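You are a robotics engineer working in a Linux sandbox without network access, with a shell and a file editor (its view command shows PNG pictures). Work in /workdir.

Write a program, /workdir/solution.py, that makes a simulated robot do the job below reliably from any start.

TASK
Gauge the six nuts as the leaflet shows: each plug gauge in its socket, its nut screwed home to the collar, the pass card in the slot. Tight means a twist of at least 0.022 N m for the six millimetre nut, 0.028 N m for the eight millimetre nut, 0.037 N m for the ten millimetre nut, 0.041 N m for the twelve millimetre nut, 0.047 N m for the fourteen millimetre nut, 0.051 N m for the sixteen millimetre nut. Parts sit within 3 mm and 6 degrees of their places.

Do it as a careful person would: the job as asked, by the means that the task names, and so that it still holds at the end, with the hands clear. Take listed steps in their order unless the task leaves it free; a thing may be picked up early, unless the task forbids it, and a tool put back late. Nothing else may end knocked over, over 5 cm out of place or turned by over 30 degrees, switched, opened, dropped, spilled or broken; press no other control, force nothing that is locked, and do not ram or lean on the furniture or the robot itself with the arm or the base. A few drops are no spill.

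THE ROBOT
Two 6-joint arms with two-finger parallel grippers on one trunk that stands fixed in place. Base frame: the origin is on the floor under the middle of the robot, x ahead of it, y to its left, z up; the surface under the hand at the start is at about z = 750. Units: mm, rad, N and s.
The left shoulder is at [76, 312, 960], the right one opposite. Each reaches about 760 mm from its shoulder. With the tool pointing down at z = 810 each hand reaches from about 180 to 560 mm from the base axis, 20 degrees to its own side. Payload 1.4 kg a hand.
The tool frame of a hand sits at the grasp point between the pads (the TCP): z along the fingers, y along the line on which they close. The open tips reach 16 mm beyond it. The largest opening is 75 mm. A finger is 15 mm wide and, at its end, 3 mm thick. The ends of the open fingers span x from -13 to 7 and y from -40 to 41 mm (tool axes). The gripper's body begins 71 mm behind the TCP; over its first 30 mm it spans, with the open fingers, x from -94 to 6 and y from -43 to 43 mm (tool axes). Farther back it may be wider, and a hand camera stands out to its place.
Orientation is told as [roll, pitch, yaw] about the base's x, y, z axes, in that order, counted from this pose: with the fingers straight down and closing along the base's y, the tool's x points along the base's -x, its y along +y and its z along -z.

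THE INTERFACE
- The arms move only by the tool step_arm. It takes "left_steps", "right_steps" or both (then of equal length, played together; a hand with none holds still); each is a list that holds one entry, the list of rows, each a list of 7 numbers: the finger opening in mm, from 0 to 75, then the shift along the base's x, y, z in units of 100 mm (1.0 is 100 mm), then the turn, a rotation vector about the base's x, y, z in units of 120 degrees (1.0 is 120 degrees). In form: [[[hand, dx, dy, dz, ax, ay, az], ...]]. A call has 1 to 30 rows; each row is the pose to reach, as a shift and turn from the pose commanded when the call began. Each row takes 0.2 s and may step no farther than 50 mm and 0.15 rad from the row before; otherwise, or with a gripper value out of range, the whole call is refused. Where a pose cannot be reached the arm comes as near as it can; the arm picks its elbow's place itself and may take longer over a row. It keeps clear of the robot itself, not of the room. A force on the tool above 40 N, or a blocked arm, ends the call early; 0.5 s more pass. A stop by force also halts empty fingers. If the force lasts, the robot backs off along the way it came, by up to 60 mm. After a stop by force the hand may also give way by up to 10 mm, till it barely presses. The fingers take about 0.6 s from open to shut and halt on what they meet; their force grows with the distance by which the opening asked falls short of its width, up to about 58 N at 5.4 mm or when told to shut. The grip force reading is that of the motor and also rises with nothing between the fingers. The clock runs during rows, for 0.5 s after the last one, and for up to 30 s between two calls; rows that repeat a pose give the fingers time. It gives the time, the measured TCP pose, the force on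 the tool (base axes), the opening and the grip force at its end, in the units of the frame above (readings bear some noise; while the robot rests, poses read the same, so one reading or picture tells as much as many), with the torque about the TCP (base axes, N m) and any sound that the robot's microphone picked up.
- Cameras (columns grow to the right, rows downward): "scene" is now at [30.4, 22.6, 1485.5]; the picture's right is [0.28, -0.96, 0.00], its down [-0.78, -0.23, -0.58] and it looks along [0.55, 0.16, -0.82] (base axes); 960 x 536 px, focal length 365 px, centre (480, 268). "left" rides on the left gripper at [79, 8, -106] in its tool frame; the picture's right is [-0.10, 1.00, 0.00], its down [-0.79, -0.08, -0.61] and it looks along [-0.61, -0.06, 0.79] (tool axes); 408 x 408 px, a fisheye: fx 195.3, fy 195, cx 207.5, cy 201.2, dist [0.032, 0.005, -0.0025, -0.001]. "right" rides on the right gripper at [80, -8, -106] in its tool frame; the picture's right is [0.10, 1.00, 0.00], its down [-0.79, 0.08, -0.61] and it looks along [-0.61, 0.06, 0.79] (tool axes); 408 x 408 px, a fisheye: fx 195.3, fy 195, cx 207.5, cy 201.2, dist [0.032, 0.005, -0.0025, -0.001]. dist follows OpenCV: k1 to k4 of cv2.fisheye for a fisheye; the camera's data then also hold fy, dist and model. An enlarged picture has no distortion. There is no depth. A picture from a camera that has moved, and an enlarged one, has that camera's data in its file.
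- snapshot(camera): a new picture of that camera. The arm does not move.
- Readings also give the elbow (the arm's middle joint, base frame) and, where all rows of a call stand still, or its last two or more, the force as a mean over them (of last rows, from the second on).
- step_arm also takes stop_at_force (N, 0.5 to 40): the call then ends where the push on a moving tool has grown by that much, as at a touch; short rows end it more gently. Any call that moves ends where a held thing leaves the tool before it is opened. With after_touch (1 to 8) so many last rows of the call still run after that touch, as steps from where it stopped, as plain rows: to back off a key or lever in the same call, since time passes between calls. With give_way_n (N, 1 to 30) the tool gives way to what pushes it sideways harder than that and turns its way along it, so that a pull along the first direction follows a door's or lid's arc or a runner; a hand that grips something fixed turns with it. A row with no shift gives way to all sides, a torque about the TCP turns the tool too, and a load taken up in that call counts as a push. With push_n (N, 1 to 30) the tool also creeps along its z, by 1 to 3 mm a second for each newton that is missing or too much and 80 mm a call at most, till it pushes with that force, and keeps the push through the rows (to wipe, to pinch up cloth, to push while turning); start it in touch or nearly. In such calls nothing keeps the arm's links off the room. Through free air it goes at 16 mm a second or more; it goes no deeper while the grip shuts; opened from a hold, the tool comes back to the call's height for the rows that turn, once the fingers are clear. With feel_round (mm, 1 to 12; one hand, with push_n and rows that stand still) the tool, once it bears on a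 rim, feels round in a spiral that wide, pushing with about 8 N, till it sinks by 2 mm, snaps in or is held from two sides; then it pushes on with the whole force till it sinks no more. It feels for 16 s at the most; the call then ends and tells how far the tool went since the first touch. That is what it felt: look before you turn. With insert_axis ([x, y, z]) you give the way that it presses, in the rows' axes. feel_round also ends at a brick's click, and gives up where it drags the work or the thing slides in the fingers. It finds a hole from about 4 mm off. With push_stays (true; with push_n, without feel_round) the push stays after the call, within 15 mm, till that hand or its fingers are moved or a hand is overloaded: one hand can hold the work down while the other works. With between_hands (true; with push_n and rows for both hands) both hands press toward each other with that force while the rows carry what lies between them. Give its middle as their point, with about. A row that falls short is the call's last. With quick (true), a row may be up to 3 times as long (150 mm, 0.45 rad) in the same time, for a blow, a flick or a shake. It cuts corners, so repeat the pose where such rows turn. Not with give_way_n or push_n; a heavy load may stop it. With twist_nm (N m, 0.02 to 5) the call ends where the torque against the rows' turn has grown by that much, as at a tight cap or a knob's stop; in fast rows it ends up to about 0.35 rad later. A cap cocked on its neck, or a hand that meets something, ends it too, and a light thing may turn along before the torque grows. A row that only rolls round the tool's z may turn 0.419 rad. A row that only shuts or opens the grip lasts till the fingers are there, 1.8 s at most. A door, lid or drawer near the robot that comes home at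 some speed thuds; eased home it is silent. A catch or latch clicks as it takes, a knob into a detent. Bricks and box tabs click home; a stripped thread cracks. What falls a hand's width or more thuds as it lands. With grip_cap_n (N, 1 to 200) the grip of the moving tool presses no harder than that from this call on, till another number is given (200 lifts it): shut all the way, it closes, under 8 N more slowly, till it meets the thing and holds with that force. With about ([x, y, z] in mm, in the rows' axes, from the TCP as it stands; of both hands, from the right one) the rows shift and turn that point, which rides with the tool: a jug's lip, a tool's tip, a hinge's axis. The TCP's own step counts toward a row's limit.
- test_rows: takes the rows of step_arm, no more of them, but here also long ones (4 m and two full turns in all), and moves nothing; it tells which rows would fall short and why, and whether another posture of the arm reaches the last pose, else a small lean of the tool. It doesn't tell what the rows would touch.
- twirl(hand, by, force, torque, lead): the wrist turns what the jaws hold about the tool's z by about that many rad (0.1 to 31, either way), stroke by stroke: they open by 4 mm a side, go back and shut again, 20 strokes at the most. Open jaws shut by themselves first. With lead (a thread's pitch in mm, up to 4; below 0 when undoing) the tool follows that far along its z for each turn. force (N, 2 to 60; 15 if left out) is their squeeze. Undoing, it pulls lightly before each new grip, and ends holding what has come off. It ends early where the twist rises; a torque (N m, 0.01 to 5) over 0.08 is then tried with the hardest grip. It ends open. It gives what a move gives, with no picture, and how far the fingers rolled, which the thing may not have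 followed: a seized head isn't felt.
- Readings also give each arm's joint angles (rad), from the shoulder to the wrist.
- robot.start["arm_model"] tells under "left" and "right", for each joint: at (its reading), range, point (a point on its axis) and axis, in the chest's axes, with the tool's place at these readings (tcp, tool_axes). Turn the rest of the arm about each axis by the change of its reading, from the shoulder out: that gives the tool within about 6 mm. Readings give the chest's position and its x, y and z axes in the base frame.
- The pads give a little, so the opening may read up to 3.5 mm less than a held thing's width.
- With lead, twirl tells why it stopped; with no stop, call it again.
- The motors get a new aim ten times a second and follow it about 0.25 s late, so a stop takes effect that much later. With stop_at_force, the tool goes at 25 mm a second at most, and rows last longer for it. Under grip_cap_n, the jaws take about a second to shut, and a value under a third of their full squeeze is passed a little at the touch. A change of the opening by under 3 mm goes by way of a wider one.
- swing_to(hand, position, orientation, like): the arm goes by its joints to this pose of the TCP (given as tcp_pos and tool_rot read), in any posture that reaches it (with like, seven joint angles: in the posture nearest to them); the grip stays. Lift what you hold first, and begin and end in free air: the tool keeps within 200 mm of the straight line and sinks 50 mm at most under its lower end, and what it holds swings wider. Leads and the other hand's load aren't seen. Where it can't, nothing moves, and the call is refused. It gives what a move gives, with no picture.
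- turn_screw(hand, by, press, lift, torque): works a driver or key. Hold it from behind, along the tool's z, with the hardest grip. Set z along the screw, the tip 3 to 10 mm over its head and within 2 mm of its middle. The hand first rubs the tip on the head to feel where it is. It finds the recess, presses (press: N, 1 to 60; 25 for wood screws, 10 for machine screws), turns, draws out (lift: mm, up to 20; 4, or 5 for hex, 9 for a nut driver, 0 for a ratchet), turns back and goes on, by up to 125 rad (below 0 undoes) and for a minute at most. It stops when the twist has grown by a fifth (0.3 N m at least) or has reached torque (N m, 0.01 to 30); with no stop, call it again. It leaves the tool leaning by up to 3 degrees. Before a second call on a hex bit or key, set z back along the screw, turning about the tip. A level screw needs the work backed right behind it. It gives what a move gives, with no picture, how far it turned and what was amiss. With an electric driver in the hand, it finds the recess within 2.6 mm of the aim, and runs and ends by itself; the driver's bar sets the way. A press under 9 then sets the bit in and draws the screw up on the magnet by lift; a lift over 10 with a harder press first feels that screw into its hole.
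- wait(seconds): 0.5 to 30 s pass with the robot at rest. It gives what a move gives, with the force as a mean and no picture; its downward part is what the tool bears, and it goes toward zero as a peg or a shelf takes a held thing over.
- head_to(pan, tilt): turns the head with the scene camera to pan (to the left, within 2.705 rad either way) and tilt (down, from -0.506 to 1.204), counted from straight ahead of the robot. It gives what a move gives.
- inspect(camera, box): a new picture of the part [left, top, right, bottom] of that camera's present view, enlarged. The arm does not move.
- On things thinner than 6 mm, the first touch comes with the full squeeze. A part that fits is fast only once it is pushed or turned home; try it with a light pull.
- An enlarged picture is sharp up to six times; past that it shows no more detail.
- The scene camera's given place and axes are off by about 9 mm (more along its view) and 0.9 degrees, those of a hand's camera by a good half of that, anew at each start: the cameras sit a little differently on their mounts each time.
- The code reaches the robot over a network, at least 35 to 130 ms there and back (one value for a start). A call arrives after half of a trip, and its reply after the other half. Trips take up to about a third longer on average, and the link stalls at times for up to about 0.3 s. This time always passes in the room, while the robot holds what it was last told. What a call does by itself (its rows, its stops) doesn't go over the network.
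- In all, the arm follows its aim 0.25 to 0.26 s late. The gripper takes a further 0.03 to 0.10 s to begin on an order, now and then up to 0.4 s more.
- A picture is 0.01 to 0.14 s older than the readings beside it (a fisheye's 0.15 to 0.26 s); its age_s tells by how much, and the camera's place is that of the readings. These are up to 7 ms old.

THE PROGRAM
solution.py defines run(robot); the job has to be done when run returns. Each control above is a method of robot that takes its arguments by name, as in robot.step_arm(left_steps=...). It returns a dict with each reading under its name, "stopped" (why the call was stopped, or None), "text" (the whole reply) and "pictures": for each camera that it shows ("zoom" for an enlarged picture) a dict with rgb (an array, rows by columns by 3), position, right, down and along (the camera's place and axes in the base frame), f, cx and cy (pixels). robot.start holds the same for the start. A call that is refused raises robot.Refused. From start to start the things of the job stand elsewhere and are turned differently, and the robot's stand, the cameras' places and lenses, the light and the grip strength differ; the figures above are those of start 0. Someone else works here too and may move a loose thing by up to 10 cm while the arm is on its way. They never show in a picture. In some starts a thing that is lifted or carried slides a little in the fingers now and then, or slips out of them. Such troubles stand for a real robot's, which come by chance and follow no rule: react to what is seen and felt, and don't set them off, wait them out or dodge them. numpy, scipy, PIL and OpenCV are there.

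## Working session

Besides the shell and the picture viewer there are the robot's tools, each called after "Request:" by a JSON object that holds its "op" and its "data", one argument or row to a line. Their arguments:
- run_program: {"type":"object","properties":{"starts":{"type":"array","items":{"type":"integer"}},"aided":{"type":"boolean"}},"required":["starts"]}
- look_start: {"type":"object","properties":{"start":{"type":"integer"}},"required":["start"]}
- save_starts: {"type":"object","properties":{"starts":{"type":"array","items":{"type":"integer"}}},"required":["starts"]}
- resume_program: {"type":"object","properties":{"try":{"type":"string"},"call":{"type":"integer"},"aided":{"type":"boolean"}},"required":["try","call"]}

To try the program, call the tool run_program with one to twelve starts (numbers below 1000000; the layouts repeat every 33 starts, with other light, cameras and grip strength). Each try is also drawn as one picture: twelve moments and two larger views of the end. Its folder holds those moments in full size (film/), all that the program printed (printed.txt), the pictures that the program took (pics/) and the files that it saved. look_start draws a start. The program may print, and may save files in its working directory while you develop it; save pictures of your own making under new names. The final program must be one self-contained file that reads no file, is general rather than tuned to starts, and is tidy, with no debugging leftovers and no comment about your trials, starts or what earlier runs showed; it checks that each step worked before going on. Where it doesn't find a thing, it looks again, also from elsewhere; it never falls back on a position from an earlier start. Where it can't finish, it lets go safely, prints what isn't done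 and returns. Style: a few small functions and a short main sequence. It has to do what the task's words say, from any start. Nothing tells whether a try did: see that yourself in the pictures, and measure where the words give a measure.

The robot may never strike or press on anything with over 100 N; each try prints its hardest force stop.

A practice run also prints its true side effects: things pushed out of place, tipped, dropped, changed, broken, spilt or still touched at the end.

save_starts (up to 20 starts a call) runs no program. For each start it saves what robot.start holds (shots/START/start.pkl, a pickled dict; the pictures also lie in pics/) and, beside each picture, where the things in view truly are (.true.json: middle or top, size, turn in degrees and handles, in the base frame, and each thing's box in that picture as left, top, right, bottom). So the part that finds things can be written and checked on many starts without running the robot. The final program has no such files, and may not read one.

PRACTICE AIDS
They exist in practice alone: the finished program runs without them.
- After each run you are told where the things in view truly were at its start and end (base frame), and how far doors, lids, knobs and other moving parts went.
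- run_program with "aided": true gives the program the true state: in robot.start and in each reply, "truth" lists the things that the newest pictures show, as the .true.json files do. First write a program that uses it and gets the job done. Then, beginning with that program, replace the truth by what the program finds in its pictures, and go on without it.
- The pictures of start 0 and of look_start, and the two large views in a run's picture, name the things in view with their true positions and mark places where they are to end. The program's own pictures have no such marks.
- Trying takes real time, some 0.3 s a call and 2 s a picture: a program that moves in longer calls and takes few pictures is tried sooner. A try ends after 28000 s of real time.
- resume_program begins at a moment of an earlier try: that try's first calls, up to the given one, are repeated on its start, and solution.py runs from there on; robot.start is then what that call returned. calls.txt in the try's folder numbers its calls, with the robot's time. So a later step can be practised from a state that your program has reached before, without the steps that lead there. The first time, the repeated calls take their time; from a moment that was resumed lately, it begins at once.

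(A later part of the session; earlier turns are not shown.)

```bash
cd /workdir/dev; cat p1_geom.py p2_models.py p3_vision.py
```

```text
import cv2
import numpy as np
from numpy.linalg import inv, norm
from scipy.spatial import ConvexHull
from scipy.spatial.transform import Rotation

DEG = np.pi / 180
RANDOM = np.random.default_rng(0)


# ---------------------------------------------------------------- poses (4 x 4, mm)

def pose(shift=(0, 0, 0), turn=(0, 0, 0)):
    T = np.eye(4)
    T[:3, :3] = cv2.Rodrigues(np.array(turn, float))[0]
    T[:3, 3] = shift
    return T


def nudge(x):
    return pose(x[:3], x[3:6])


def as_vector(T):
    return np.r_[T[:3, 3], Rotation.from_matrix(T[:3, :3]).as_rotvec()]


def apply(T, points):
    return np.asarray(points) @ T[:3, :3].T + T[:3, 3]


def unit(v):
    return v / np.maximum(norm(v, axis=-1, keepdims=True), 1e-9)


def up(height):
    return pose((0, 0, height))


def spin(angle):
    return pose(turn=(0, 0, angle))


def heading_of(T):
    return np.arctan2(T[1, 0], T[0, 0])


def wrap(angle, period=2 * np.pi):
    return (angle + period / 2) % period - period / 2


def solve(misfit, start, spread, tolerance, rounds=3):
    """Robust least squares; the unknowns are expected within `spread` of zero."""
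    x = np.array(start, float)
    for _ in range(rounds):
        r = misfit(x)
        J = np.stack([(misfit(x + 1e-4 * e) - r) / 1e-4 for e in np.eye(len(x))], 1)
        weighted = J.T / (1 + (r / tolerance) ** 2)
        x -= np.linalg.solve(weighted @ J + np.diag(spread ** -2.0), weighted @ r + x / spread ** 2)
    return x


# ---------------------------------------------------------------- shapes of the things

TABLE = 750.0
SIZES = (6, 8, 10, 12, 14, 16)
PITCH = dict(zip(SIZES, (1.0, 1.25, 1.5, 1.75, 2.0, 2.0)))
NUT_FLATS = dict(zip(SIZES, (10, 13, 17, 19, 22, 24)))
SOCKETS = dict(zip(SIZES, [(u, v) for v in (-22, 38) for u in (-80, -25, 30)]))
SLOT = (82.2, 8)
HOLES = dict(zip(SIZES, ((28, 80), (28, -30), (28, 25), (-28, 80), (-28, -30), (-28, 25))))
CARD_HOLE = (0, -82)
FIXTURE_TOP, SOCKET_FLOOR, HOLDER_TOP, HOLE_FLOOR, TRAY_FLOOR = 32.0, 7.0, 26.0, 6.0, 3.0
HEX_LENGTH, COLLAR_TOP = 60.0, 68.0


class Body:
    """Edges (point, direction, radius of rounding) to look for, and convex solids that hide and block."""
    pivot = 0  # the height about which it tilts

    def __init__(self, name, edges, solids, width=0, ways=6):
        self.name, self.edges, self.pose = name, np.vstack(edges), None
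        self.width, self.ways = width, ways  # across the faces to grip, and how many such faces there are
        self.planes = [np.unique(ConvexHull(s).equations.round(4), axis=0) for s in solids]
        self.corners = np.vstack(solids)
        self.length = self.corners[:, 2].max()

    def outline(self, eye):
        point, along, radius = self.edges[:, :3], self.edges[:, 3:6], self.edges[:, 6:]
        side = unit(np.cross(along, apply(inv(self.pose), eye) - point))
        return point + radius * side, along


def ngon(radius, z, count=12, at=(0, 0)):
    angle = np.arange(count) * 2 * np.pi / count
    return np.c_[at[0] + radius * np.cos(angle), at[1] + radius * np.sin(angle), np.full(count, z)]


def hexagon(flats, z, at=(0, 0)):
    return ngon(flats / 3 ** .5, z, 6, at)


def rectangle(width, length, z, at=(0, 0)):
    return np.array([(at[0] + u * width / 2, at[1] + v * length / 2, z)
                     for u, v in ((-1, -1), (1, -1), (1, 1), (-1, 1))])


def lines(starts, ends, count, trim=.15, radius=0):
    starts, ends = np.array(starts, float), np.array(ends, float)
    share = np.linspace(trim, 1 - trim, count)[:, None, None]
    points = (starts + share * (ends - starts)).reshape(-1, 3)
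    return np.c_[points, np.tile(unit(ends - starts), (count, 1)), np.full(len(points), radius)]


def loop(corners, count, trim=.15, radius=0):
    return lines(corners, np.roll(corners, -1, 0), count, trim, radius)


def circle(radius, z, count=20, at=(0, 0)):
    points = ngon(radius, z, count, at)
    return np.c_[points, unit(np.cross((0, 0, 1), points - (*at, z))), np.zeros(count)]


def barrel(radius, low, high, count):
    return np.vstack([lines([(0, 0, low)], [(0, 0, high)], count, .2, r) for r in (radius, -radius)])


def prism(base, height):
    return np.vstack([base, base + (0, 0, height)])


def make_fixture():
    z = FIXTURE_TOP
    edges = [loop(rectangle(219.2, 129.2, z), 30, .03), loop(rectangle(38, 7.5, z, SLOT), 4, .25)]
    for size, (u, v) in SOCKETS.items():
        edges += [loop(hexagon(size + 8.45, z, (u, v)), 3, .25), loop(rectangle(30, 13, z, (u, v - 23.9)), 5)]
    return Body("fixture", edges, [prism(rectangle(220, 130, 0), z)])


def make_holder():
    z = HOLDER_TOP
    edges = [loop(rectangle(109.4, 219.4, z), 40, .03)]
    edges += [circle((size + 5) / 3 ** .5 + 1.5, z, 16, at) for size, at in HOLES.items()]
    return Body("holder", edges, [prism(rectangle(110, 220, 0), z)])


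def make_tray():
    rim = 7.5
    arcs = [centre + np.roll(ngon(13, 0, 16), 8 - 4 * k, 0)[:5] for k, centre in enumerate(rectangle(106.8, 167.6, 9.6))]
    edges = [lines(arc[:-1], arc[1:], 2, .25, rim) for arc in arcs]
    edges.append(lines([arc[-1] for arc in arcs], [arc[0] for arc in arcs[1:] + arcs[:1]], 40, .02, rim))
    walls = [prism(rectangle(*size, 0, np.multiply(at, side)), 15.4) for side in (-1, 1)
             for size, at in (((9, 172), (66.4, 0)), ((112, 9), (0, 96.8)))]
    return Body("tray", edges, [prism(rectangle(120, 180, 0), TRAY_FLOOR), *walls])


def gauge_length(size):
    return COLLAR_TOP + 2 + 5 * PITCH[size]


def make_gauge(size):
    flats, top = size + 5, gauge_length(size)
    hexed, collar, wide, thread = HEX_LENGTH, COLLAR_TOP, size / 2 + 1.7, size / 2 - .23
    tip = .48 * PITCH[size]
    edges = [lines(hexagon(flats, 0), hexagon(flats, hexed), 14, .05), loop(hexagon(flats, .5), 4, .25),
             barrel(wide, hexed, collar, 5), barrel(thread, collar, top - tip, 4),
             circle(wide, hexed), circle(wide, collar), circle(thread - tip, top)]
    solids = [prism(hexagon(flats, 0), hexed), prism(ngon(wide, hexed), collar - hexed),
              np.vstack([ngon(thread, collar), ngon(thread, top - tip), ngon(thread - tip, top)])]
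    return Body(f"M{size} gauge", edges, solids, flats)


def make_nut(size):
    flats, length = NUT_FLATS[size], 3 * size
    cut = .06 * flats
    face = flats / 2 - .23
    edges = [lines(hexagon(flats, cut), hexagon(flats, length - cut), 12, .08),
             circle(face, 0, 30), circle(face, length, 30), circle(size * .51, length, 24)]
    solid = np.vstack([ngon(face, 0), hexagon(flats, cut), hexagon(flats, length - cut), ngon(face, length)])
    return Body(f"M{size} nut", edges, [solid], flats)


def make_card():
    foot, top = rectangle(34, 4, 0), rectangle(34, 4, 62)
    return Body("pass card", [lines(foot, top, 14, .05), loop(foot, 8), loop(top, 8)], [np.vstack([foot, top])], 4, 2)


def make_finger(side):
    """One finger in the tool's frame, with the hand shut."""
    flip = (1, side, 1)
    starts = np.array([(-2.8, .1, 17.6), (-17, 0, 2.8), (5.9, 3.7, 10), (6.2, 7.5, -11.9), (5, .2, 16.2)]) * flip
    ends = np.array([(-17, 0, 2.8), (-52.8, 2.4, -37.2), (6.2, 7.5, -11.9), (6.8, 25.2, -55.7), (5, 3, 17.4)]) * flip
    edges = [lines([a], [b], count, .1) for a, b, count in zip(starts, ends, (5, 14, 10, 12, 4))]
    tip, waist, root = (np.array([(x, y, z) for x in (back, 6.5) for y in (0, thick)]) * flip
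                        for back, thick, z in ((-1, 3, 16), (-29, 7.5, -12), (-83, 31, -71)))
    return Body("finger", edges, [np.vstack([tip, waist]), np.vstack([waist, root])])


# ---------------------------------------------------------------- fitting shapes to pictures

class View:
    """One undistorted picture. Its `pose` is where the camera is believed to be."""

    def __init__(self, picture):
        self.pose = pose(picture["position"])
        axes = np.array([picture["right"], picture["down"], picture["along"]]).T
        self.pose[:3, :3] = Rotation.from_matrix(axes).as_matrix()
        self.focal, self.centre = picture["f"], np.array([picture["cx"], picture["cy"]]) - .5
        self.image = cv2.GaussianBlur(np.float32(picture["rgb"]), (0, 0), .7)
        self.size = np.array(self.image.shape[1::-1])

    def project(self, points):
        return points[..., :2] / np.maximum(points[..., 2:], 1) * self.focal + self.centre

    def pixels(self, points):
        return self.project(apply(inv(self.pose), points))

    def colours(self, pixels):
        pixels = np.float32(pixels)
        return cv2.remap(self.image, pixels[..., 0], pixels[..., 1], cv2.INTER_LINEAR, borderMode=cv2.BORDER_REPLICATE)

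    def inside(self, pixels, margin=3):
        return ((pixels > margin) & (pixels < self.size - 1 - margin)).all(-1)

    def nearest_edges(self, pixels, normals, reach):
        """How far along each normal the likeliest edge lies, and its contrast."""
        steps = np.arange(-reach - 2, reach + 2.1, .5)
        rays = pixels[:, None] + steps[:, None] * normals[:, None]
        profile = sum(self.colours(rays + k * normals[:, None, ::-1] * (-1, 1)) for k in (-1.2, 0, 1.2)) / 3
        slope, steps = norm(profile[:, 4:] - profile[:, :-4], axis=2) / 2, steps[3:-3]
        before, here, after = slope[:, :-2], slope[:, 1:-1], slope[:, 2:]
        merit = (here >= before) * (here > after) * here / (here + 15) * np.exp(-.85 * (steps / reach) ** 2)
        best = np.arange(len(pixels)), merit.argmax(1)
        between = .25 * (before - after)[best] / np.minimum((before + after - 2 * here)[best], -1e-6)
        found = merit[best] > 0
        return np.where(found, steps[best[1]] + between, 0), found * here[best]

    def edge_maps(self, blur):
        """For eight directions, how near each pixel is to an edge that faces that way."""
        gx, gy = (cv2.Sobel(self.image, cv2.CV_32F, *order) / 8 for order in ((1, 0), (0, 1)))
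        xx, xy, yy = (gx * gx).sum(2), (gx * gy).sum(2), (gy * gy).sum(2)
        disc = cv2.getStructuringElement(cv2.MORPH_ELLIPSE, (2 * int(blur) + 1,) * 2)
        maps = []
        for c, s in np.float32([(np.cos(a), np.sin(a)) for a in np.arange(8) * np.pi / 8]):
            power = xx * c * c + 2 * xy * c * s + yy * s * s
            strength = (power / (xx + yy + 1e-3)) ** 4 * power / (power + 25)
            maps.append(cv2.GaussianBlur(cv2.dilate(strength, disc), (0, 0), blur))
        return np.array(maps) - np.mean(maps, 0)


def hidden(points, eye, body, margin):
    """Which sight lines pass through the body, grown by the margin."""
    to_body = inv(body.pose)
    points, eye = apply(to_body, points), apply(to_body, eye)
    blocked = np.zeros(len(points), bool)
    for planes in body.planes:
        start = points @ planes[:, :3].T + planes[:, 3] - margin
        rate = (eye - points) @ planes[:, :3].T + 1e-9
        enter = np.where(rate < 0, -start / rate, 0).max(1).clip(0)
        blocked |= enter < np.where(rate > 0, -start / rate, 1).min(1).clip(None, 1)
    return blocked


def visible_edges(view, body, others, margin=0):
    """Pairs of neighbouring points on the body's edges in sight, in the body's frame."""
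    eye = view.pose[:3, 3]
    local, along = body.outline(eye)
    points = apply(body.pose, local)
    keep = view.inside(view.pixels(points), 3 - margin) & (apply(inv(view.pose), points)[:, 2] > 30)
    keep[keep] = ~hidden(points[keep], eye, body, -.15)
    for other in others:
        if other is not body and other.pose is not None:
            keep[keep] = ~hidden(points[keep], eye, other, -.3 if other.name in ("holder", "tray", "fixture") else 1)
    return local[keep], local[keep] + .1 * along[keep]


def match_edges(view, body, others, reach):
    """The body's edge points in sight, with the pixel, normal and weight of the edge found for each."""
    local, ahead = visible_edges(view, body, others)
    if not len(local):
        return local, np.zeros((0, 2)), np.zeros((0, 2)), np.zeros(0)
    pixels = view.pixels(apply(body.pose, local))
    normals = unit(view.pixels(apply(body.pose, ahead)) - pixels)[:, ::-1] * (1, -1)
    offset, contrast = view.nearest_edges(pixels, normals, reach)
    return local, pixels + offset[:, None] * normals, normals, (contrast > 2) * contrast / (contrast + 8)


def align(views, loose, others, camera=None, reaches=(10, 6, 4, 2.5, 2)):
    """Move the camera (within the spread `camera`) and the bodies in `loose` ({body: spread, or None
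    to hold it}) till their edges lie on those in the views, which were all taken from one place."""
    spreads = {key: np.array(s, float) for key, s in [("camera", camera), *loose.items()] if s is not None}
    free = {key: np.flatnonzero(s) for key, s in spreads.items()}
    origin = {"camera": views[0].pose, **{body: body.pose for body in loose}}
    spread = np.concatenate([spreads[key][free[key]] for key in free])
    turned = {view: inv(view.pose) @ views[0].pose for view in views}

    def poses(x):
        moved, used = dict(origin), 0
        for key, index in free.items():
            step = np.zeros(6)
            step[index], used = x[used:used + len(index)], used + len(index)
            pivot = getattr(key, "pivot", 0)
            moved[key] = origin[key] @ up(pivot) @ nudge(step) @ up(-pivot)
        return moved

    def misfit(x):
        moved = poses(x)
        to_camera = inv(moved["camera"])
        return np.concatenate([weight * ((view.project(apply(turned[view] @ to_camera @ moved[body], local)) - found)
                                         * normals).sum(1) for view, body, (local, found, normals, weight) in matches])

    x = np.zeros(len(spread))
    for reach in reaches:
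        matches = [(view, body, match_edges(view, body, others, reach)) for view in views for body in loose]
        x = solve(misfit, x, spread, reach / 4)
        moved = poses(x)
        for view in views:
            view.pose = moved["camera"] @ inv(turned[view])
        for body in loose:
            body.pose = moved[body]


def agreement(views, body, others):
    """The share of the body's edge points in sight that lie on an edge, and their number."""
    hits = []
    for view in views:
        local, found, _, weight = match_edges(view, body, others, 3)
        hits += list((norm(view.pixels(apply(body.pose, local)) - found, axis=1) < 1.2) & (weight > 0))
    return sum(hits) / max(len(hits), 1), len(hits)


def search(view, bodies, others, centre, spread, blurs=(8, 5, 3, 2)):
    """The rigid move of the bodies, about the frame `centre`, that lays most of their edges on the view's."""
    pairs = [[apply(inv(centre) @ body.pose, p) for p in visible_edges(view, body, others, 40)] for body in bodies]
    points, ahead = (np.vstack(p) for p in zip(*pairs))
    chosen = RANDOM.permutation(len(points))[:200]
    to_camera, moves = inv(view.pose) @ centre, np.zeros((1, 6))
    for blur, scale, count in zip(blurs, (1, .3, .12, .05), (4000, 2000, 1500, 1000)):
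        moves = moves[RANDOM.integers(len(moves), size=count)] + RANDOM.normal(size=(count, 6)) * spread * scale
        turns = (to_camera[:3, :3] @ Rotation.from_rotvec(moves[:, 3:]).as_matrix()).transpose(0, 2, 1)
        a, b = (view.project(p[chosen] @ turns + apply(to_camera, moves[:, None, :3])) for p in (points, ahead))
        facing = np.round(np.arctan2(a[..., 0] - b[..., 0], b[..., 1] - a[..., 1]) * 8 / np.pi).astype(int) % 8
        column, row = np.clip(np.round(a), 0, view.size - 1).astype(int).transpose(2, 0, 1)
        score = (view.edge_maps(blur)[facing, row, column] * view.inside(a, 0)).sum(1)
        moves = moves[np.argsort(-score)[:30]]
    return centre @ nudge(moves[0]) @ inv(centre)
```

```bash
cd /workdir/dev; cat p4_survey.py p5_arm.py p6_plan.py
```

```text
# ---------------------------------------------------------------- finding the things from the head

class Trouble(Exception):
    """A step did not work."""


ON_TABLE = (5, 5, 0, 0, 0, .05)
IN_HOLE = (.7, .7, 0, .012, .012, .05)
BENCH_GREEN = (35, 110, 90)
LOOKS = {"fixture": ((220, 130), (140, 140, 140), FIXTURE_TOP),
         "holder": ((110, 220), (215, 160, 100), HOLDER_TOP),
         "tray": ((146, 206), (235, 230, 220), 12)}


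def top_view(view, height, step=4):
    """The bench as seen from straight above, with the x and y of each pixel."""
    grid = np.stack(np.meshgrid(np.arange(130., 830, step), np.arange(-750., 550, step), indexing="ij"), -1)
    points = np.dstack([grid, np.full(grid.shape[:2], TABLE + height)])
    pixels = view.pixels(points)
    return np.where(view.inside(pixels)[..., None], view.colours(pixels), np.float32(BENCH_GREEN)), grid


def likely_places(view, name, step=4):
    """Poses at which a slab of the thing's size and colour stands out from the bench, best first."""
    (width, length), colour, height = LOOKS[name]
    image, grid = top_view(view, height, step)
    half = 36
    offsets = np.stack(np.meshgrid(*[np.arange(-half, half + 1.) * step] * 2, indexing="ij"), -1)
    green = image[..., 1] - np.maximum(image[..., 0], image[..., 2] * .9)
    bench = cv2.GaussianBlur(np.float32(green > .08 * image[..., 1]), (0, 0), 1)
    tint = unit(image + 1) - unit(np.float32(colour))
    alike = np.exp(-(tint ** 2).sum(2) / .03) * np.minimum(image.mean(2) / np.mean(colour) * 1.6, 1) * (1 - bench)
    scores = []
    for angle in np.arange(0, 180, 5) * DEG:
        outside = (np.abs(offsets @ spin(angle)[:2, :2]) - (width / 2, length / 2)).max(2)
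        slab, border = np.float32(outside < 0), np.float32((outside > 0) & (outside < 20))
        scores.append(cv2.filter2D(np.float32(alike), -1, slab / slab.sum() - .7 * border / border.sum()))
    score, angles, places = np.max(scores, 0), np.argmax(scores, 0) * 5 * DEG, []
    for _ in range(4):
        best = np.unravel_index(score.argmax(), score.shape)
        places.append(pose((*grid[best], TABLE), (0, 0, angles[best])))
        score[norm(grid - grid[best], axis=2) < 100] = -1
    return places


class Bench:
    """What stands where. The head camera's view of the bench sets the frame for everything."""

    def __init__(self, robot):
        self.robot, self.correction = robot, np.eye(4)
        self.fixture, self.holder, self.tray, self.card = make_fixture(), make_holder(), make_tray(), make_card()
        self.gauges = {size: make_gauge(size) for size in SIZES}
        self.nuts = {size: make_nut(size) for size in SIZES}
        self.in_holder = {self.card: CARD_HOLE, **{self.gauges[size]: HOLES[size] for size in SIZES}}
        self.on_tray = list(self.nuts.values())
        self.things = [self.fixture, self.holder, self.tray, self.card, *self.gauges.values(), *self.on_tray]
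        self.wide = None

    def group(self, base):
        """The base and the parts that stand still on it."""
        return [base, *{self.holder: self.in_holder, self.tray: self.on_tray}.get(base, ())]

    def base_of(self, part):
        return self.holder if part in self.in_holder else self.tray if part in self.on_tray else self.fixture

    def play(self, part):
        return IN_HOLE if part in self.in_holder else ON_TABLE

    def take(self, part):
        self.in_holder.pop(part, None)
        self.on_tray = [nut for nut in self.on_tray if nut is not part]

    def view(self, reply, name):
        view = View(reply["pictures"][name])
        view.pose = self.correction @ view.pose
        return view

    def look(self):
        self.wide = self.view(self.robot.snapshot(camera="scene"), "scene")

    def close_up(self, points):
        pixels = self.wide.pixels(points)
        low, high = (np.clip(p, 0, self.wide.size) for p in (pixels.min(0) - 6, pixels.max(0) + 6))
        if (high - low).min() < 5:
            raise Trouble("a thing lies outside the head camera's view")
        return self.view(self.robot.inspect(camera="scene", box=[*map(float, low), *map(float, high)]), "zoom")

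    def put(self, base, place):
        base.pose = place
        if base is self.holder:
            for part, hole in self.in_holder.items():
                part.pose = place @ pose((*hole, HOLE_FLOOR))

    def find(self, base):
        """Find the fixture, the holder or the tray. Returns a close view of it."""
        width, length = LOOKS[base.name][0]
        for place in likely_places(self.wide, base.name):
            view = self.close_up(apply(place, prism(rectangle(width, length, 0), 70)))
            trials = []
            for way_round in (place, place @ spin(np.pi)):
                self.put(base, way_round)
                group = [base, *self.in_holder] if base is self.holder else [base]
                self.put(base, search(view, group, self.things, base.pose, (5, 5, 5, 0, 0, .05), (6, 4, 3, 2)) @ base.pose)
                align([view], {base: (3, 3, 10, .02, .02, .03)}, self.things)
                self.put(base, base.pose)
                trials.append((np.mean([agreement([view], body, self.things)[0] for body in group[:1] + group]), base.pose))
            quality, found = max(trials, key=lambda trial: trial[0])
            if quality > .5:
                eye, top = view.pose[:3, 3], found[:3, 3]
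                on_table = eye + (top - eye) * (TABLE - eye[2]) / (top[2] - eye[2])
                self.put(base, pose(on_table, (0, 0, heading_of(found))))
                return view
        base.pose = None
        raise Trouble(f"the {base.name} was not found")

    def survey(self):
        """Find everything, and level the head camera by the things that stand on the bench."""
        self.look()
        bases = (self.fixture, self.holder, self.tray)
        views = [self.find(base) for base in bases]
        before = views[0].pose
        align(views, dict.fromkeys(bases, (20, 20, 0, 0, 0, .03)), self.things, (9, 9, 9, .015, .015, .015), (12, 8, 5, 3, 2))
        self.correction = views[0].pose @ inv(before) @ self.correction
        self.put(self.holder, self.holder.pose)
        align(views[1:2], dict.fromkeys(self.in_holder, IN_HOLE), self.things, reaches=(4, 2.5, 2))
        self.find_nuts(views[2])

    def find_nuts(self, view):
        """Tell the standing nuts apart by fitting each size to each dark bore over the tray."""
        eye = view.pose[:3, 3]
        grey = view.image.mean(2)
        dark = np.uint8(grey < .42 * cv2.dilate(grey, np.ones((25, 25))))
        _, _, boxes, centres = cv2.connectedComponentsWithStats(cv2.morphologyEx(dark, cv2.MORPH_OPEN, np.ones((3, 3))))
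        others = [thing for thing in self.things if thing not in self.on_tray]
        trials = []
        for (_, _, width, _, _), centre in zip(boxes[1:], centres[1:]):
            ray = view.pose[:3, :3] @ (*((centre - view.centre) / view.focal), 1)
            for size, nut in self.nuts.items():
                depth = (TABLE + TRAY_FLOOR + 3 * size - eye[2]) / ray[2]
                foot = eye + ray * depth - (0, 0, 3 * size)
                fits = .6 < width * depth / view.focal / size < 1.5
                if nut in self.on_tray and fits and (np.abs(apply(inv(self.tray.pose), foot)[:2]) < (70, 100)).all():
                    for angle in np.arange(4) * 15 * DEG:
                        nut.pose = pose(foot, (0, 0, angle))
                        align([view], {nut: (1.5, 1.5, 0, 0, 0, .2)}, others, reaches=(4, 2.5, 2))
                        trials.append((agreement([view], nut, others)[0], nut, nut.pose))
        found = {}
        for quality, nut, place in sorted(trials, key=lambda trial: -trial[0]):
            top = view.pixels(apply(place, (0, 0, nut.length)))
            if quality > .45 and nut not in found and all(norm(top - other[1]) > 10 for other in found.values()):
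                found[nut] = place, top
        for nut in self.on_tray:
            nut.pose = found[nut][0] if nut in found else None
        if found:
            align([view], dict.fromkeys(found, (1, 1, 0, 0, 0, .1)), self.things, reaches=(3, 2, 2))

    def bounds(self):
        """Walls beside the holder and the tray, as other things stand beyond them."""
        ys = np.concatenate([apply(base.pose, base.corners)[:, 1] for base in (self.holder, self.tray)])
        walls = [Body("wall", [np.zeros((0, 7))], [prism(rectangle(600, 200, 0), 240)]) for _ in range(2)]
        walls[0].pose, walls[1].pose = pose((600, ys.min() - 140, TABLE)), pose((600, ys.max() + 170, TABLE))
        return walls


# ---------------------------------------------------------------- the arms

DOWN = np.diag([-1., 1, -1, 1])
LOWEST = np.array([-2.5, -1.536, .5, -1.536, -1.536, -2.059])
HIGHEST = np.array([2.5, 2.059, 3.054, 1.536, 1.536, 2.059])
USUAL = np.array([0, .5, 1.6, .4, 0, 0])
WRIST = np.array([-44, 0, -166.3])
BENCH_CENTRE = pose((450, 0, 820))
BASE_PLAY = .12 * DEG
GRIP = np.array([1., 0, 7])


def hand_pose(point, heading, lean):
    """The fingers point down, and lean out towards the heading."""
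    return pose(point, (0, 0, heading)) @ pose(turn=(0, -lean, 0)) @ DOWN


def tool_of(side, joints):
    yaw, shoulder, elbow, pitch, sway, roll = joints
    return (pose((60, 300 * side, 960), (0, 0, yaw)) @ pose((20, 0, 0), (0, shoulder, 0))
            @ pose((0, 0, 264), (0, elbow - np.pi / 2, 0)) @ pose((245, 0, 60), (0, pitch - np.pi / 2, 0))
            @ pose((0, 0, -74), (sway, 0, 0)) @ spin(roll) @ DOWN @ pose(-WRIST))


def joints_of(side, tool):
    x, y, z = apply(tool, WRIST) - (60, 300 * side, 960)
    yaw = np.arctan2(y, x)
    R = spin(-yaw) @ tool @ DOWN
    pitch, sway, roll = np.arctan2(R[0, 2], R[2, 2]), -np.arcsin(R[1, 2]), np.arctan2(R[1, 0], R[1, 1])
    out, rise = np.hypot(x, y) - 20 + 74 * np.sin(pitch), z + 74 * np.cos(pitch)
    span, upper, fore = np.hypot(out, rise), 264, 252.24
    shoulder = np.arctan2(out, rise) - np.arccos(np.clip((upper ** 2 + span ** 2 - fore ** 2) / (2 * upper * span), -1, 1))
    elbow = np.pi + np.arctan2(60, 245) - np.arccos(np.clip((upper ** 2 + fore ** 2 - span ** 2) / (2 * upper * fore), -1, 1))
    return np.array([yaw, shoulder, elbow, pitch + np.pi - shoulder - elbow, sway, roll])


def between(start, end):
    """Poses after the start, up to the end, that gather speed and lose it gently."""
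    shift, swing = end[:3, 3] - start[:3, 3], as_vector(end @ inv(start))[3:]
    size = max(norm(shift) / 22, norm(swing) / .085)
    count = int(size + min(size, 1.5)) + 1
    return [pose(start[:3, 3] + shift * share, swing * share) @ pose(-start[:3, 3]) @ start
            for share in .5 - .5 * np.cos(np.pi * np.arange(1, count + 1) / count)]


class Arm:
    """An arm that learns from its camera how far the hand truly is from where the motors read it."""

    def __init__(self, robot, name):
        self.robot, self.name, self.side = robot, name, 1 if name == "left" else -1
        self.fingers = [make_finger(1), make_finger(-1)]
        self.mount, self.opening, self.held, self.in_hand = np.eye(4), 75, None, None
        self.errors = np.zeros(21)  # joint zeros, joint gains, the base's pose, the tool's shift
        self.doubt = np.diag(np.r_[.012, .012, .02, [.04] * 3, [.01] * 6, [9] * 3, .004, .004, .01, [2] * 3] ** 2)
        self.play, self.travel, self.joints, self.parked = 0, 0, None, True
        self.take(robot.start)
        self.aim, self.goal, self.trim = self.read, self.tool, np.zeros(6)
        self.lens = View(robot.start["pictures"][name])
        self.camera = inv(self.read) @ self.lens.pose

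    def take(self, reply):
        self.reply, self.gap = reply, reply[f"{self.name}_finger_gap"]
        self.force = np.array(reply[f"{self.name}_wrist_force"])
        turn = Rotation.from_euler("xyz", reply[f"{self.name}_tool_rot"]).as_rotvec()
        self.read = pose(reply[f"{self.name}_tcp_pos"], turn) @ DOWN
        self.pass_through(joints_of(self.side, self.read))
        self.update()

    def pass_through(self, joints):
        if self.joints is not None:
            self.play = np.clip(self.play - (joints - self.joints)[0], -BASE_PLAY, BASE_PLAY)
            self.travel += norm((joints - self.joints) * (500, 500, 400, 250, 200, 100))
        self.joints = joints

    def update(self):
        self.tool = self.true_tool(self.errors)
        for finger, side in zip(self.fingers, (1, -1)):
            finger.pose = self.tool @ pose((0, side * self.gap / 2, 0))
        if self.held:
            self.held.pose = self.tool @ self.in_hand

    def true_tool(self, errors):
        joints = self.joints + errors[:6] + errors[6:12] * (self.joints - USUAL) + np.eye(6)[0] * self.play
        return BENCH_CENTRE @ nudge(errors[12:18]) @ inv(BENCH_CENTRE) @ tool_of(self.side, joints) @ pose(errors[18:])

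    def joints_for(self, tool):
        """The readings at which the tool will truly be there."""
        errors = self.errors
        tool = BENCH_CENTRE @ inv(BENCH_CENTRE @ nudge(errors[12:18])) @ tool @ pose(-errors[18:])
        return USUAL + (joints_of(self.side, tool) - errors[:6] - USUAL) / (1 + errors[6:12])

    def learn(self, seen, limit):
        """Kalman update of the errors by a seen pose of the tool, unless it is too unlikely."""
        self.doubt[12:18, 12:18] += np.diag([.06] * 3 + [1.2e-4] * 3) ** 2 * (self.travel + 10)
        noise, prior, self.travel = np.diag([.2] * 3 + [.002] * 3) ** 2, self.errors, 0
        for _ in range(3):
            misfit = [as_vector(inv(seen) @ self.true_tool(self.errors + step)) for step in np.eye(22, 21) * 1e-4]
            J = (np.array(misfit[:-1]) - misfit[-1]).T / 1e-4
            expected = J @ self.doubt @ J.T + noise
            if misfit[-1] @ inv(expected + 30 * noise) @ misfit[-1] > limit ** 2:
                return False
            gain = self.doubt @ J.T @ inv(expected)
            self.errors = prior - gain @ (misfit[-1] + J @ (prior - self.errors))
        self.doubt -= gain @ J @ self.doubt
        self.update()
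        return True

    def rest(self):
        """Wait till the arm has stopped swaying."""
        for _ in range(8):
            before = self.read
            self.take(self.robot.wait(seconds=.5))
            if norm(as_vector(inv(before) @ self.read) * (1, 1, 1, 130, 130, 130)) < .5:
                break

    def view(self, point, half):
        """An enlarged picture from the hand's camera, of so many pixels each side of the point."""
        ray = apply(inv(self.tool @ self.mount @ self.camera), point)
        angle = np.arctan2(norm(ray[:2]), ray[2])
        middle = unit(ray[:2]) * angle * (1 + .032 * angle ** 2) * self.lens.focal + self.lens.centre
        middle = np.clip(middle, half, self.lens.size - half)
        reply = self.robot.inspect(camera=self.name, box=[*map(float, middle - half), *map(float, middle + half)])
        view = View(reply["pictures"]["zoom"])
        view.on_hand = self.mount @ inv(self.read) @ view.pose
        view.pose = self.tool @ view.on_hand
        return view

    def calibrate(self):
        """Find how the camera sits on the hand from the half open fingers."""
        self.grip(50)
        view = self.view(apply(self.tool, (-10, 0, -15)), 70)
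        view.image = 255 * (view.image / 255) ** .6
        move = search(view, self.fingers, [], view.pose, (3, 3, 8, .005, .005, .005), (12, 6, 3, 2))
        view.pose = inv(move) @ view.pose
        align([view], dict.fromkeys(self.fingers), [], (3, 3, 7, .004, .004, .004))
        if min(agreement([view], finger, [])[0] for finger in self.fingers) < .6:
            raise Trouble(f"the {self.name} camera does not show its fingers")
        self.mount = inv(self.tool) @ view.pose @ inv(view.on_hand) @ self.mount

    def follow(self, path, opening=None, **options):
        """Move the tool through these true poses, one a row."""
        openings = np.broadcast_to(self.opening if opening is None else opening, len(path))
        targets = np.array([self.joints_for(tool) for tool in path])
        play, yaw = self.play, self.joints[0] + self.play
        for target in targets:
            play, yaw = np.clip(play - 3 * (target[0] - yaw), -BASE_PLAY, BASE_PLAY), target[0]
            target[0] -= play
        for first in range(0, len(path), 30):
            aims = [tool_of(self.side, target + self.trim) for target in targets[first:first + 30]]
            rows = [[float(width), *(aim - self.aim)[:3, 3] / 100, *as_vector(aim @ inv(self.aim))[3:] / (120 * DEG)]
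                    for aim, width in zip(aims, openings[first:])]
            reply = self.robot.step_arm(**{f"{self.name}_steps": [rows]}, **options)
            for target in targets[first:first + 30]:
                if abs(target[0] - targets[-1, 0]) > .01:
                    self.pass_through(target)
            self.take(reply)
            self.aim, self.goal, self.opening = aims[-1], path[-1], rows[-1][0]
            if reply["stopped"] or "out of reach" in reply["text"]:
                self.aim, self.trim = self.read, np.zeros(6)
                raise Trouble(f"the {self.name} arm fell short ({reply['stopped'] or 'out of reach'})")

    def go(self, *goals, opening=None):
        path = [self.tool]
        for goal in goals:
            path += between(path[-1], goal)
        self.follow(path[1:] + path[-1:], opening)

    def grip(self, opening, force=20):
        self.take(self.robot.step_arm(**{f"{self.name}_steps": [[[opening] + [0] * 6] * 3]}, grip_cap_n=force))
        self.opening = opening

    def hold(self, part):
        """The jaws have centred the part between them and turned its faces to theirs."""
        self.held, self.in_hand = part, inv(self.tool) @ part.pose
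        self.in_hand = pose(turn=np.cross(self.in_hand[:3, 1], (0, 1, 0))) @ self.in_hand
        self.in_hand[1, 3] = 0
        part.pivot = apply(inv(self.in_hand), GRIP)[2]

    def check_load(self):
        if self.held and self.gap < self.held.width - 2:
            raise Trouble(f"the {self.held.name} has slipped out")

    def steer(self, goal, share=.8):
        """Offset the next commands by a share of what the soft joints miss the goal by."""
        self.trim = np.clip(self.trim + share * (self.joints_for(goal) - self.joints), -.028, .028)

    def settle(self, goal, within):
        """Go there and correct for sag and friction."""
        for _ in range(7):
            self.go(goal)
            if norm(as_vector(inv(goal) @ self.tool) * (1, 1, 1, 60, 60, 60)) < within:
                break
            self.steer(goal)
# ---------------------------------------------------------------- choosing grips

CRUISE = TABLE + 145


def cloud(corners, step=7):
    """Points all over a convex solid."""
    hull = ConvexHull(corners)
    points = [a + (b - a) * u + (c - a) * v for a, b, c in np.array(corners, float)[hull.simplices]
              for n in [int(max(norm(b - a), norm(c - a), norm(c - b)) / step) + 1]
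              for u in np.arange(n + 1) / n for v in np.arange(n + 1) / n if u + v < 1.001]
    return np.array(points)[np.unique(np.round(np.array(points) / (.7 * step)), axis=0, return_index=True)[1]]


def block(low, high):
    return np.array([(x, y, z) for x in (low[0], high[0]) for y in (low[1], high[1]) for z in (low[2], high[2])])


FINGER_CLOUD = np.vstack([make_finger(1).corners, cloud(make_finger(1).corners[:8], 4), cloud(make_finger(1).corners[8:], 9)])
PALM_CLOUD = cloud(block((-94, -55, -150), (12, 55, -71)), 14)
CAMERA_CLOUD = cloud(block((-16, -16, -28), (16, 16, 2)))


def hand_cloud(arm, opening):
    finger = FINGER_CLOUD + (0, opening / 2, 0)
    return np.vstack([finger, finger * (1, -1, 1), PALM_CLOUD, apply(arm.camera, CAMERA_CLOUD)])


def distance(points, body):
    local = apply(inv(body.pose), points)
    local = local[((local > body.corners.min(0) - 25) & (local < body.corners.max(0) + 25)).all(1)]
    return min((local @ planes[:, :3].T + planes[:, 3]).max(1).min(initial=25) for planes in body.planes)


def clearance(arm, tool, opening, things):
    points = apply(tool, hand_cloud(arm, opening))
    return min(points[:, 2].min() - TABLE, *(distance(points, thing) for thing in things if thing.pose is not None))


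def reach_margin(arm, tool):
    joints = arm.joints_for(tool)
    return min((joints - LOWEST).min(), (HIGHEST - joints).min())


def grip_on(height, lean, turn=0):
    """The tool's pose in the frame of an upright part, holding it at that height."""
    return hand_pose((0, 0, height), turn, lean) @ pose(-GRIP)


def ways_round(place, ways):
    return [place @ spin(2 * np.pi * k / ways) for k in range(ways)]


def bearing(arm, place):
    """How far the place's heading is from pointing away from the arm's shoulder."""
    return wrap(heading_of(place) - np.arctan2(place[1, 3] - 300 * arm.side, place[0, 3] - 60))


def ease(arm, part, grip, places, things, sweep=(0,)):
    """The best of these poses of the part to have the hand at, with a merit in mm of room."""
    merits = []
    for place in places:
        tools = [place @ spin(angle) @ grip for angle in sweep]
        merit = 70 * min(reach_margin(arm, at) for tool in tools for at in (tool, up(40) @ tool))
        if merit > 0:
            merit = min(merit, 12, *(clearance(arm, tool, open_width(part), things) for tool in tools))
        merits.append(merit - 1.5 * abs(bearing(arm, place)))
    return max(merits), places[np.argmax(merits)]


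def aloft(arm, tool):
    """A pose within reach above this one, at which the hand and its load pass over everything."""
    load = apply(arm.in_hand, arm.held.corners) if arm.held else FINGER_CLOUD
    outward = apply(spin(arm.joints_for(tool)[0]), (0, -1, 0))
    for lean in np.arange(0, .8, .05):
        raised = pose(tool[:3, 3], lean * outward) @ pose(-tool[:3, 3]) @ tool
        raised = up(CRUISE - apply(raised, load)[:, 2].min()) @ raised
        if reach_margin(arm, raised) > .08:
            break
    return raised


def open_width(part):
    return part.width * 1.16 + 11


def choose_grip(arms, bench, part, heights, targets, sweep=(0,), mate=None):
    """The arm, the grip, and which way round to take the part and to put it down."""
    things = [thing for thing in bench.things if thing not in (part, mate)] + bench.bounds()
    options = []
    for arm in arms:
        for lean in np.arange(-20 if part.ways == 2 else 20, 70, 4) * DEG:
            for height in heights:
                grip = grip_on(height, lean)
                taking, source = ease(arm, part, grip, ways_round(part.pose, part.ways), things)
                if taking > -5:
                    putting, target = ease(arm, part, grip, targets, things, sweep)
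                    merit = min(taking, putting) + .1 * (taking + putting) - 3 * abs(lean - .4) - .1 * abs(height - heights[0])
                    options.append((merit, arm, grip, source, target))
    if not options or max(option[0] for option in options) < -3:
        raise Trouble(f"there is no room to move the {part.name}")
    return max(options, key=lambda option: option[0])
```

```bash
cd /workdir/dev; cat p7_work.py p8_nuts.py p9_main.py
```

```text
# ---------------------------------------------------------------- seeing from the hand

IN_HAND = (.5, .5, 1, .004, .015, .01)
SLID = (2, .5, 8, .004, .02, .01)
IN_SOCKET = (.3, .3, .5, .012, .012, .04)


def refit(views, part, others, spread, wider=None):
    """Fit the part to the views; also seek it within the wider spread. Returns how well it fits."""
    before = part.pose
    align(views, {part: spread}, others, reaches=(5, 3, 2))
    quality, found = agreement(views, part, others)[0], part.pose
    if wider and quality < .93:
        part.pose = before
        part.pose = search(views[-1], [part], others, before @ up(part.pivot), wider) @ before
        align(views, {part: np.minimum(wider, np.multiply(spread, 3))}, others, reaches=(5, 3, 2))
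        rival = agreement(views, part, others)[0]
        if rival > quality + .06:
            return rival
    part.pose = found
    return quality


def sight(arm, bench, base, point):
    """Correct the arm by two pictures of the base around the point, check its load, and return the pictures."""
    arm.rest()
    views = [arm.view(point - (0, 0, 45), 105), arm.view(point, 60)]
    anchors = [thing for thing in bench.group(base) if thing.pose is not None]
    others, trials = bench.things + arm.fingers, []

    def see_from(tool):
        for view in views:
            view.pose = tool @ view.on_hand

    for seek in (False, True):
        see_from(arm.tool)
        if seek:
            see_from(inv(search(views[0], anchors, others, views[0].pose, (8, 8, 8, .04, .04, .04))) @ arm.tool)
        align(views[:1], dict.fromkeys(anchors), others, (6, 6, 6, .04, .04, .04), (10, 6, 4))
        see_from(views[0].pose @ inv(views[0].on_hand))
        align(views, dict.fromkeys(anchors), others, (3, 3, 3, .02, .02, .02), (5, 3, 2))
        trials.append((agreement(views, base, others)[0], views[0].pose @ inv(views[0].on_hand)))
        if trials[0][0] > .85:
            break
    quality, seen = max(trials, key=lambda trial: trial[0])
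    if quality < .6 or not arm.learn(seen, np.inf if base is bench.fixture else 6):
        raise Trouble(f"the {base.name} is not where it was")
    see_from(arm.tool)
    if arm.held:
        if refit(views, arm.held, others, IN_HAND, SLID) < .5:
            raise Trouble(f"the {arm.held.name} is not in the hand")
        arm.in_hand = inv(arm.tool) @ arm.held.pose
    return views


# ---------------------------------------------------------------- moving things

def resting(arm):
    return hand_pose((190, 480 * arm.side, 1000), 0, 0)


def gateway(arm):
    return hand_pose((300, 300 * arm.side, 1000), 0, .3)


def travel(arm, goal, opening=None):
    """Pass over everything to a place above the goal."""
    arm.go(gateway(arm) if arm.parked else aloft(arm, arm.tool), aloft(arm, goal), opening=opening)
    arm.parked = False
    arm.check_load()


def park(*arms):
    for arm in arms:
        if not arm.parked:
            arm.go(aloft(arm, arm.tool), gateway(arm), resting(arm))
            arm.parked = True


def rise(arm, height):
    """Go straight up, in steps that are steered."""
    start = arm.tool
    for step in np.minimum(np.arange(9, height + 45, 9), height):
        arm.go(up(step) @ start)
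        arm.steer(up(step) @ start, .6)
        if arm.tool[2, 3] - start[2, 3] > height - 2:
            break


def lower(arm, goal, clear, press=12):
    """Go straight down to the goal, steering while more than `clear` above it, or till the arm's spring
    is pressed in by `press` mm. Returns how far above the goal the tool has stopped."""
    aim = height = arm.tool[2, 3] - goal[2, 3]
    while height > .5 and height - aim < press:
        if height > clear:
            arm.steer(up(height) @ goal)
        step = 2 if abs(height - clear) < 6 else 4
        arm.follow([up(aim - step * share) @ goal for share in (.5, 1)])
        aim, height = aim - step, arm.tool[2, 3] - goal[2, 3]
    return height


def pick(arm, bench, part, grip, source):
    base, way_round = bench.base_of(part), inv(part.pose) @ source
    travel(arm, source @ grip, open_width(part))
    for height in (None, 40):
        if height:
            arm.settle(up(height) @ part.pose @ way_round @ grip, 2)
        views = sight(arm, bench, base, apply(part.pose, (0, 0, .6 * part.length)))
        if refit(views, part, bench.things + arm.fingers, bench.play(part)) < .5:
            raise Trouble(f"the {part.name} is not where it was")
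    goal = part.pose @ way_round @ grip
    arm.go(up(12) @ goal)
    arm.steer(up(12) @ goal)
    arm.settle(goal, 1.2)
    arm.grip(0, 60 if base is bench.holder else 25)
    if abs(arm.gap - part.width) > 1.5:
        raise Trouble(f"the {part.name} was not gripped squarely")
    part.pose = part.pose @ way_round
    bench.take(part)
    arm.hold(part)
    rise(arm, 35 if base is bench.holder else 15)


def release(arm):
    """Let the spring of the arm relax, then open the hand."""
    part, arm.held = arm.held, None
    part.pivot = 0
    arm.follow([arm.tool] * 2)
    arm.grip(open_width(part))


def insert(arm, bench, place):
    """Lower the held gauge or card into its socket or slot."""
    part, depth = arm.held, FIXTURE_TOP - SOCKET_FLOOR
    point = apply(place, (0, 0, depth + 35))
    travel(arm, place @ inv(arm.in_hand))
    sight(arm, bench, bench.fixture, apply(part.pose, (0, 0, 15)))
    for _ in range(4):
        arm.settle(up(depth + 14) @ place @ inv(arm.in_hand), 2)
        sight(arm, bench, bench.fixture, point)
        arm.settle(up(depth + 8) @ place @ inv(arm.in_hand), 1.2)
        if lower(arm, place @ inv(arm.in_hand), depth + 1) < 3:
            break
        rise(arm, depth + 14 + (place - part.pose)[2, 3])
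    else:
        raise Trouble(f"the {part.name} does not go in")
    release(arm)
    part.pose = place
    rise(arm, 30)
    views = sight(arm, bench, bench.fixture, point)
    quality = refit(views, part, bench.things + arm.fingers, IN_SOCKET)
    if quality < .5 or norm(as_vector(inv(place) @ part.pose) * (1, 1, 1, 30, 30, 10)) > 3:
        raise Trouble(f"the {part.name} is not seated")


# ---------------------------------------------------------------- screwing the nuts on

SWEEP = 30 * DEG
ARC = np.linspace(-SWEEP, SWEEP, 9)
ON_STUD = (.15, .15, 1, 0, 0, .1)
FINGER_TIGHT = 12  # N of grip; the jaws ride up the flats at more than twice the twist that is asked for


def on_stud(gauge, height, heading):
    return pose(apply(gauge.pose, (0, 0, height)), (0, 0, heading))


def look_at_stud(arm, bench, gauge):
    return sight(arm, bench, bench.fixture, apply(gauge.pose, (0, 0, gauge.length)))


def is_caught(arm, bench, gauge):
    """Pull lightly: a nut that is in the thread takes the gauge along."""
    standing, start = gauge.pose, arm.tool
    rise(arm, 6)
    views = look_at_stud(arm, bench, gauge)
    fits = []
    for lift in (0, arm.tool[2, 3] - start[2, 3]):
        gauge.pose = up(lift) @ standing
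        fits.append(refit(views, gauge, bench.things + arm.fingers, (.5, .5, 1, .015, .015, .06)))
    gauge.pose = standing
    if fits[1] > fits[0]:
        lower(arm, start, np.inf, 8)
    return fits[1] > fits[0]


def start_thread(arm, bench, gauge, heading):
    """Set the held nut on the stud, and turn it under a light push till the thread has caught."""
    def hand(height, turn):
        return on_stud(gauge, gauge.length + height, heading + turn) @ inv(arm.in_hand)

    travel(arm, hand(0, SWEEP))
    sight(arm, bench, bench.fixture, arm.held.pose[:3, 3])
    for _ in range(5):
        arm.settle(hand(12, SWEEP), 2)
        refit(look_at_stud(arm, bench, gauge), gauge, bench.things + arm.fingers, IN_SOCKET)
        arm.settle(hand(5, SWEEP), 1)
        lower(arm, hand(-3, SWEEP), 3.5, 11)
        pressed = (arm.goal - hand(0, SWEEP))[2, 3]
        arm.follow([hand(pressed, turn) for turn in ARC[::-1]])
        if is_caught(arm, bench, gauge):
            return release(arm)
        arm.go(hand(12, -SWEEP))
    raise Trouble(f"the {arm.held.name} does not catch the thread")


def thread_left(arm, bench, gauge, nut):
    """How far the nut is from the collar."""
    views, others = look_at_stud(arm, bench, gauge), bench.things + arm.fingers
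    height = apply(inv(gauge.pose), nut.pose[:3, 3])[2]
    refit(views, gauge, others, IN_SOCKET)
    nut.pose = gauge.pose @ up(height) @ spin(heading_of(nut.pose) - heading_of(gauge.pose))
    if refit(views, nut, others, ON_STUD, (.2, .2, 3, 0, 0, .3)) < .5:
        raise Trouble(f"the {nut.name} is not on its gauge")
    return apply(inv(gauge.pose), nut.pose[:3, 3])[2] - COLLAR_TOP


def stroke(arm, nut, arc, careful):
    """Swing the open hand back and turn the nut on by a sixth. Returns whether it forced the jaws apart."""
    arm.follow(arc[:1] + arc, open_width(nut))
    arm.steer(arc[-1], .5)
    if not careful:
        arm.follow(arc[-1:] * 2 + arc[::-1], 0, grip_cap_n=FINGER_TIGHT)
        return False
    arm.grip(0, FINGER_TIGHT)
    narrowest = min(arm.gap, nut.width)
    for first in range(len(arc) - 2, 0, -2):
        arm.follow([arc[first], arc[first - 1]])
        if arm.gap - narrowest > max(.6, .04 * nut.width):
            return True
        narrowest = min(narrowest, arm.gap)
    return False


def screw_home(arm, bench, size, grip, heading):
    """Run the nut down to the collar, slowly at the last, till it is tight."""
    nut, gauge, advance, tight = bench.nuts[size], bench.gauges[size], PITCH[size] / 6, False
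    for _ in range(12):
        left = thread_left(arm, bench, gauge, nut)
        if tight and left < .7:
            return rise(arm, 25)
        quick = int(min((left - .5) / advance, 12))
        for _ in range(quick if quick > 0 else 6):
            arc = [on_stud(gauge, COLLAR_TOP + max(left, 0), heading + turn) @ grip for turn in ARC]
            tight = stroke(arm, nut, arc, quick <= 0)
            if tight:
                break
            left -= advance
        arm.grip(open_width(nut))
        nut.pose = on_stud(gauge, COLLAR_TOP + max(left, 0), heading_of(arm.tool @ inv(grip)))
    raise Trouble(f"the {nut.name} did not come tight at the collar")


# ---------------------------------------------------------------- the job

def set_up(robot):
    """Clear the head's view, find the things, and let each arm find itself over the fixture."""
    bench, arms = Bench(robot), [Arm(robot, "left"), Arm(robot, "right")]
    for arm in arms:
        arm.go(resting(arm))
        arm.calibrate()
    robot.head_to(pan=-.12, tilt=1.0)
    bench.survey()
    middle = apply(bench.fixture.pose, (0, 0, FIXTURE_TOP))
    for arm in arms:
        toward = middle - (60, 300 * arm.side, middle[2])
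        travel(arm, hand_pose(middle - 90 * unit(toward), np.arctan2(toward[1], toward[0]), .35))
        sight(arm, bench, bench.fixture, middle + (0, 0, 30))
        park(arm)
    return bench, arms


def fetch(arms, bench, part, heights, targets, **room):
    """Pick the part up with the arm that suits it. Returns the arm, its grip and the best of the targets."""
    _, arm, grip, source, target = choose_grip(arms, bench, part, heights, targets, **room)
    park(*(other for other in arms if other is not arm))
    pick(arm, bench, part, grip, source)
    return arm, grip, target


def place_gauge(arms, bench, size):
    socket = bench.fixture.pose @ pose((*SOCKETS[size], SOCKET_FLOOR))
    arm, _, target = fetch(arms, bench, bench.gauges[size], (46, 52), ways_round(socket, 6))
    insert(arm, bench, target)


def place_nut(arms, bench, size):
    nut, gauge = bench.nuts[size], bench.gauges[size]
    height, targets = max(.6 * nut.length, 15), ways_round(gauge.pose @ up(COLLAR_TOP), 24)
    arm, grip, target = fetch(arms, bench, nut, (height, height + 3), targets, sweep=(-SWEEP, 0, SWEEP), mate=gauge)
    start_thread(arm, bench, gauge, heading_of(target))
    screw_home(arm, bench, size, grip, heading_of(target))


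def place_card(arms, bench):
    slot = bench.fixture.pose @ pose((*SLOT, SOCKET_FLOOR))
    arm, _, target = fetch(arms, bench, bench.card, (50,), ways_round(slot, 2))
    insert(arm, bench, target)
```

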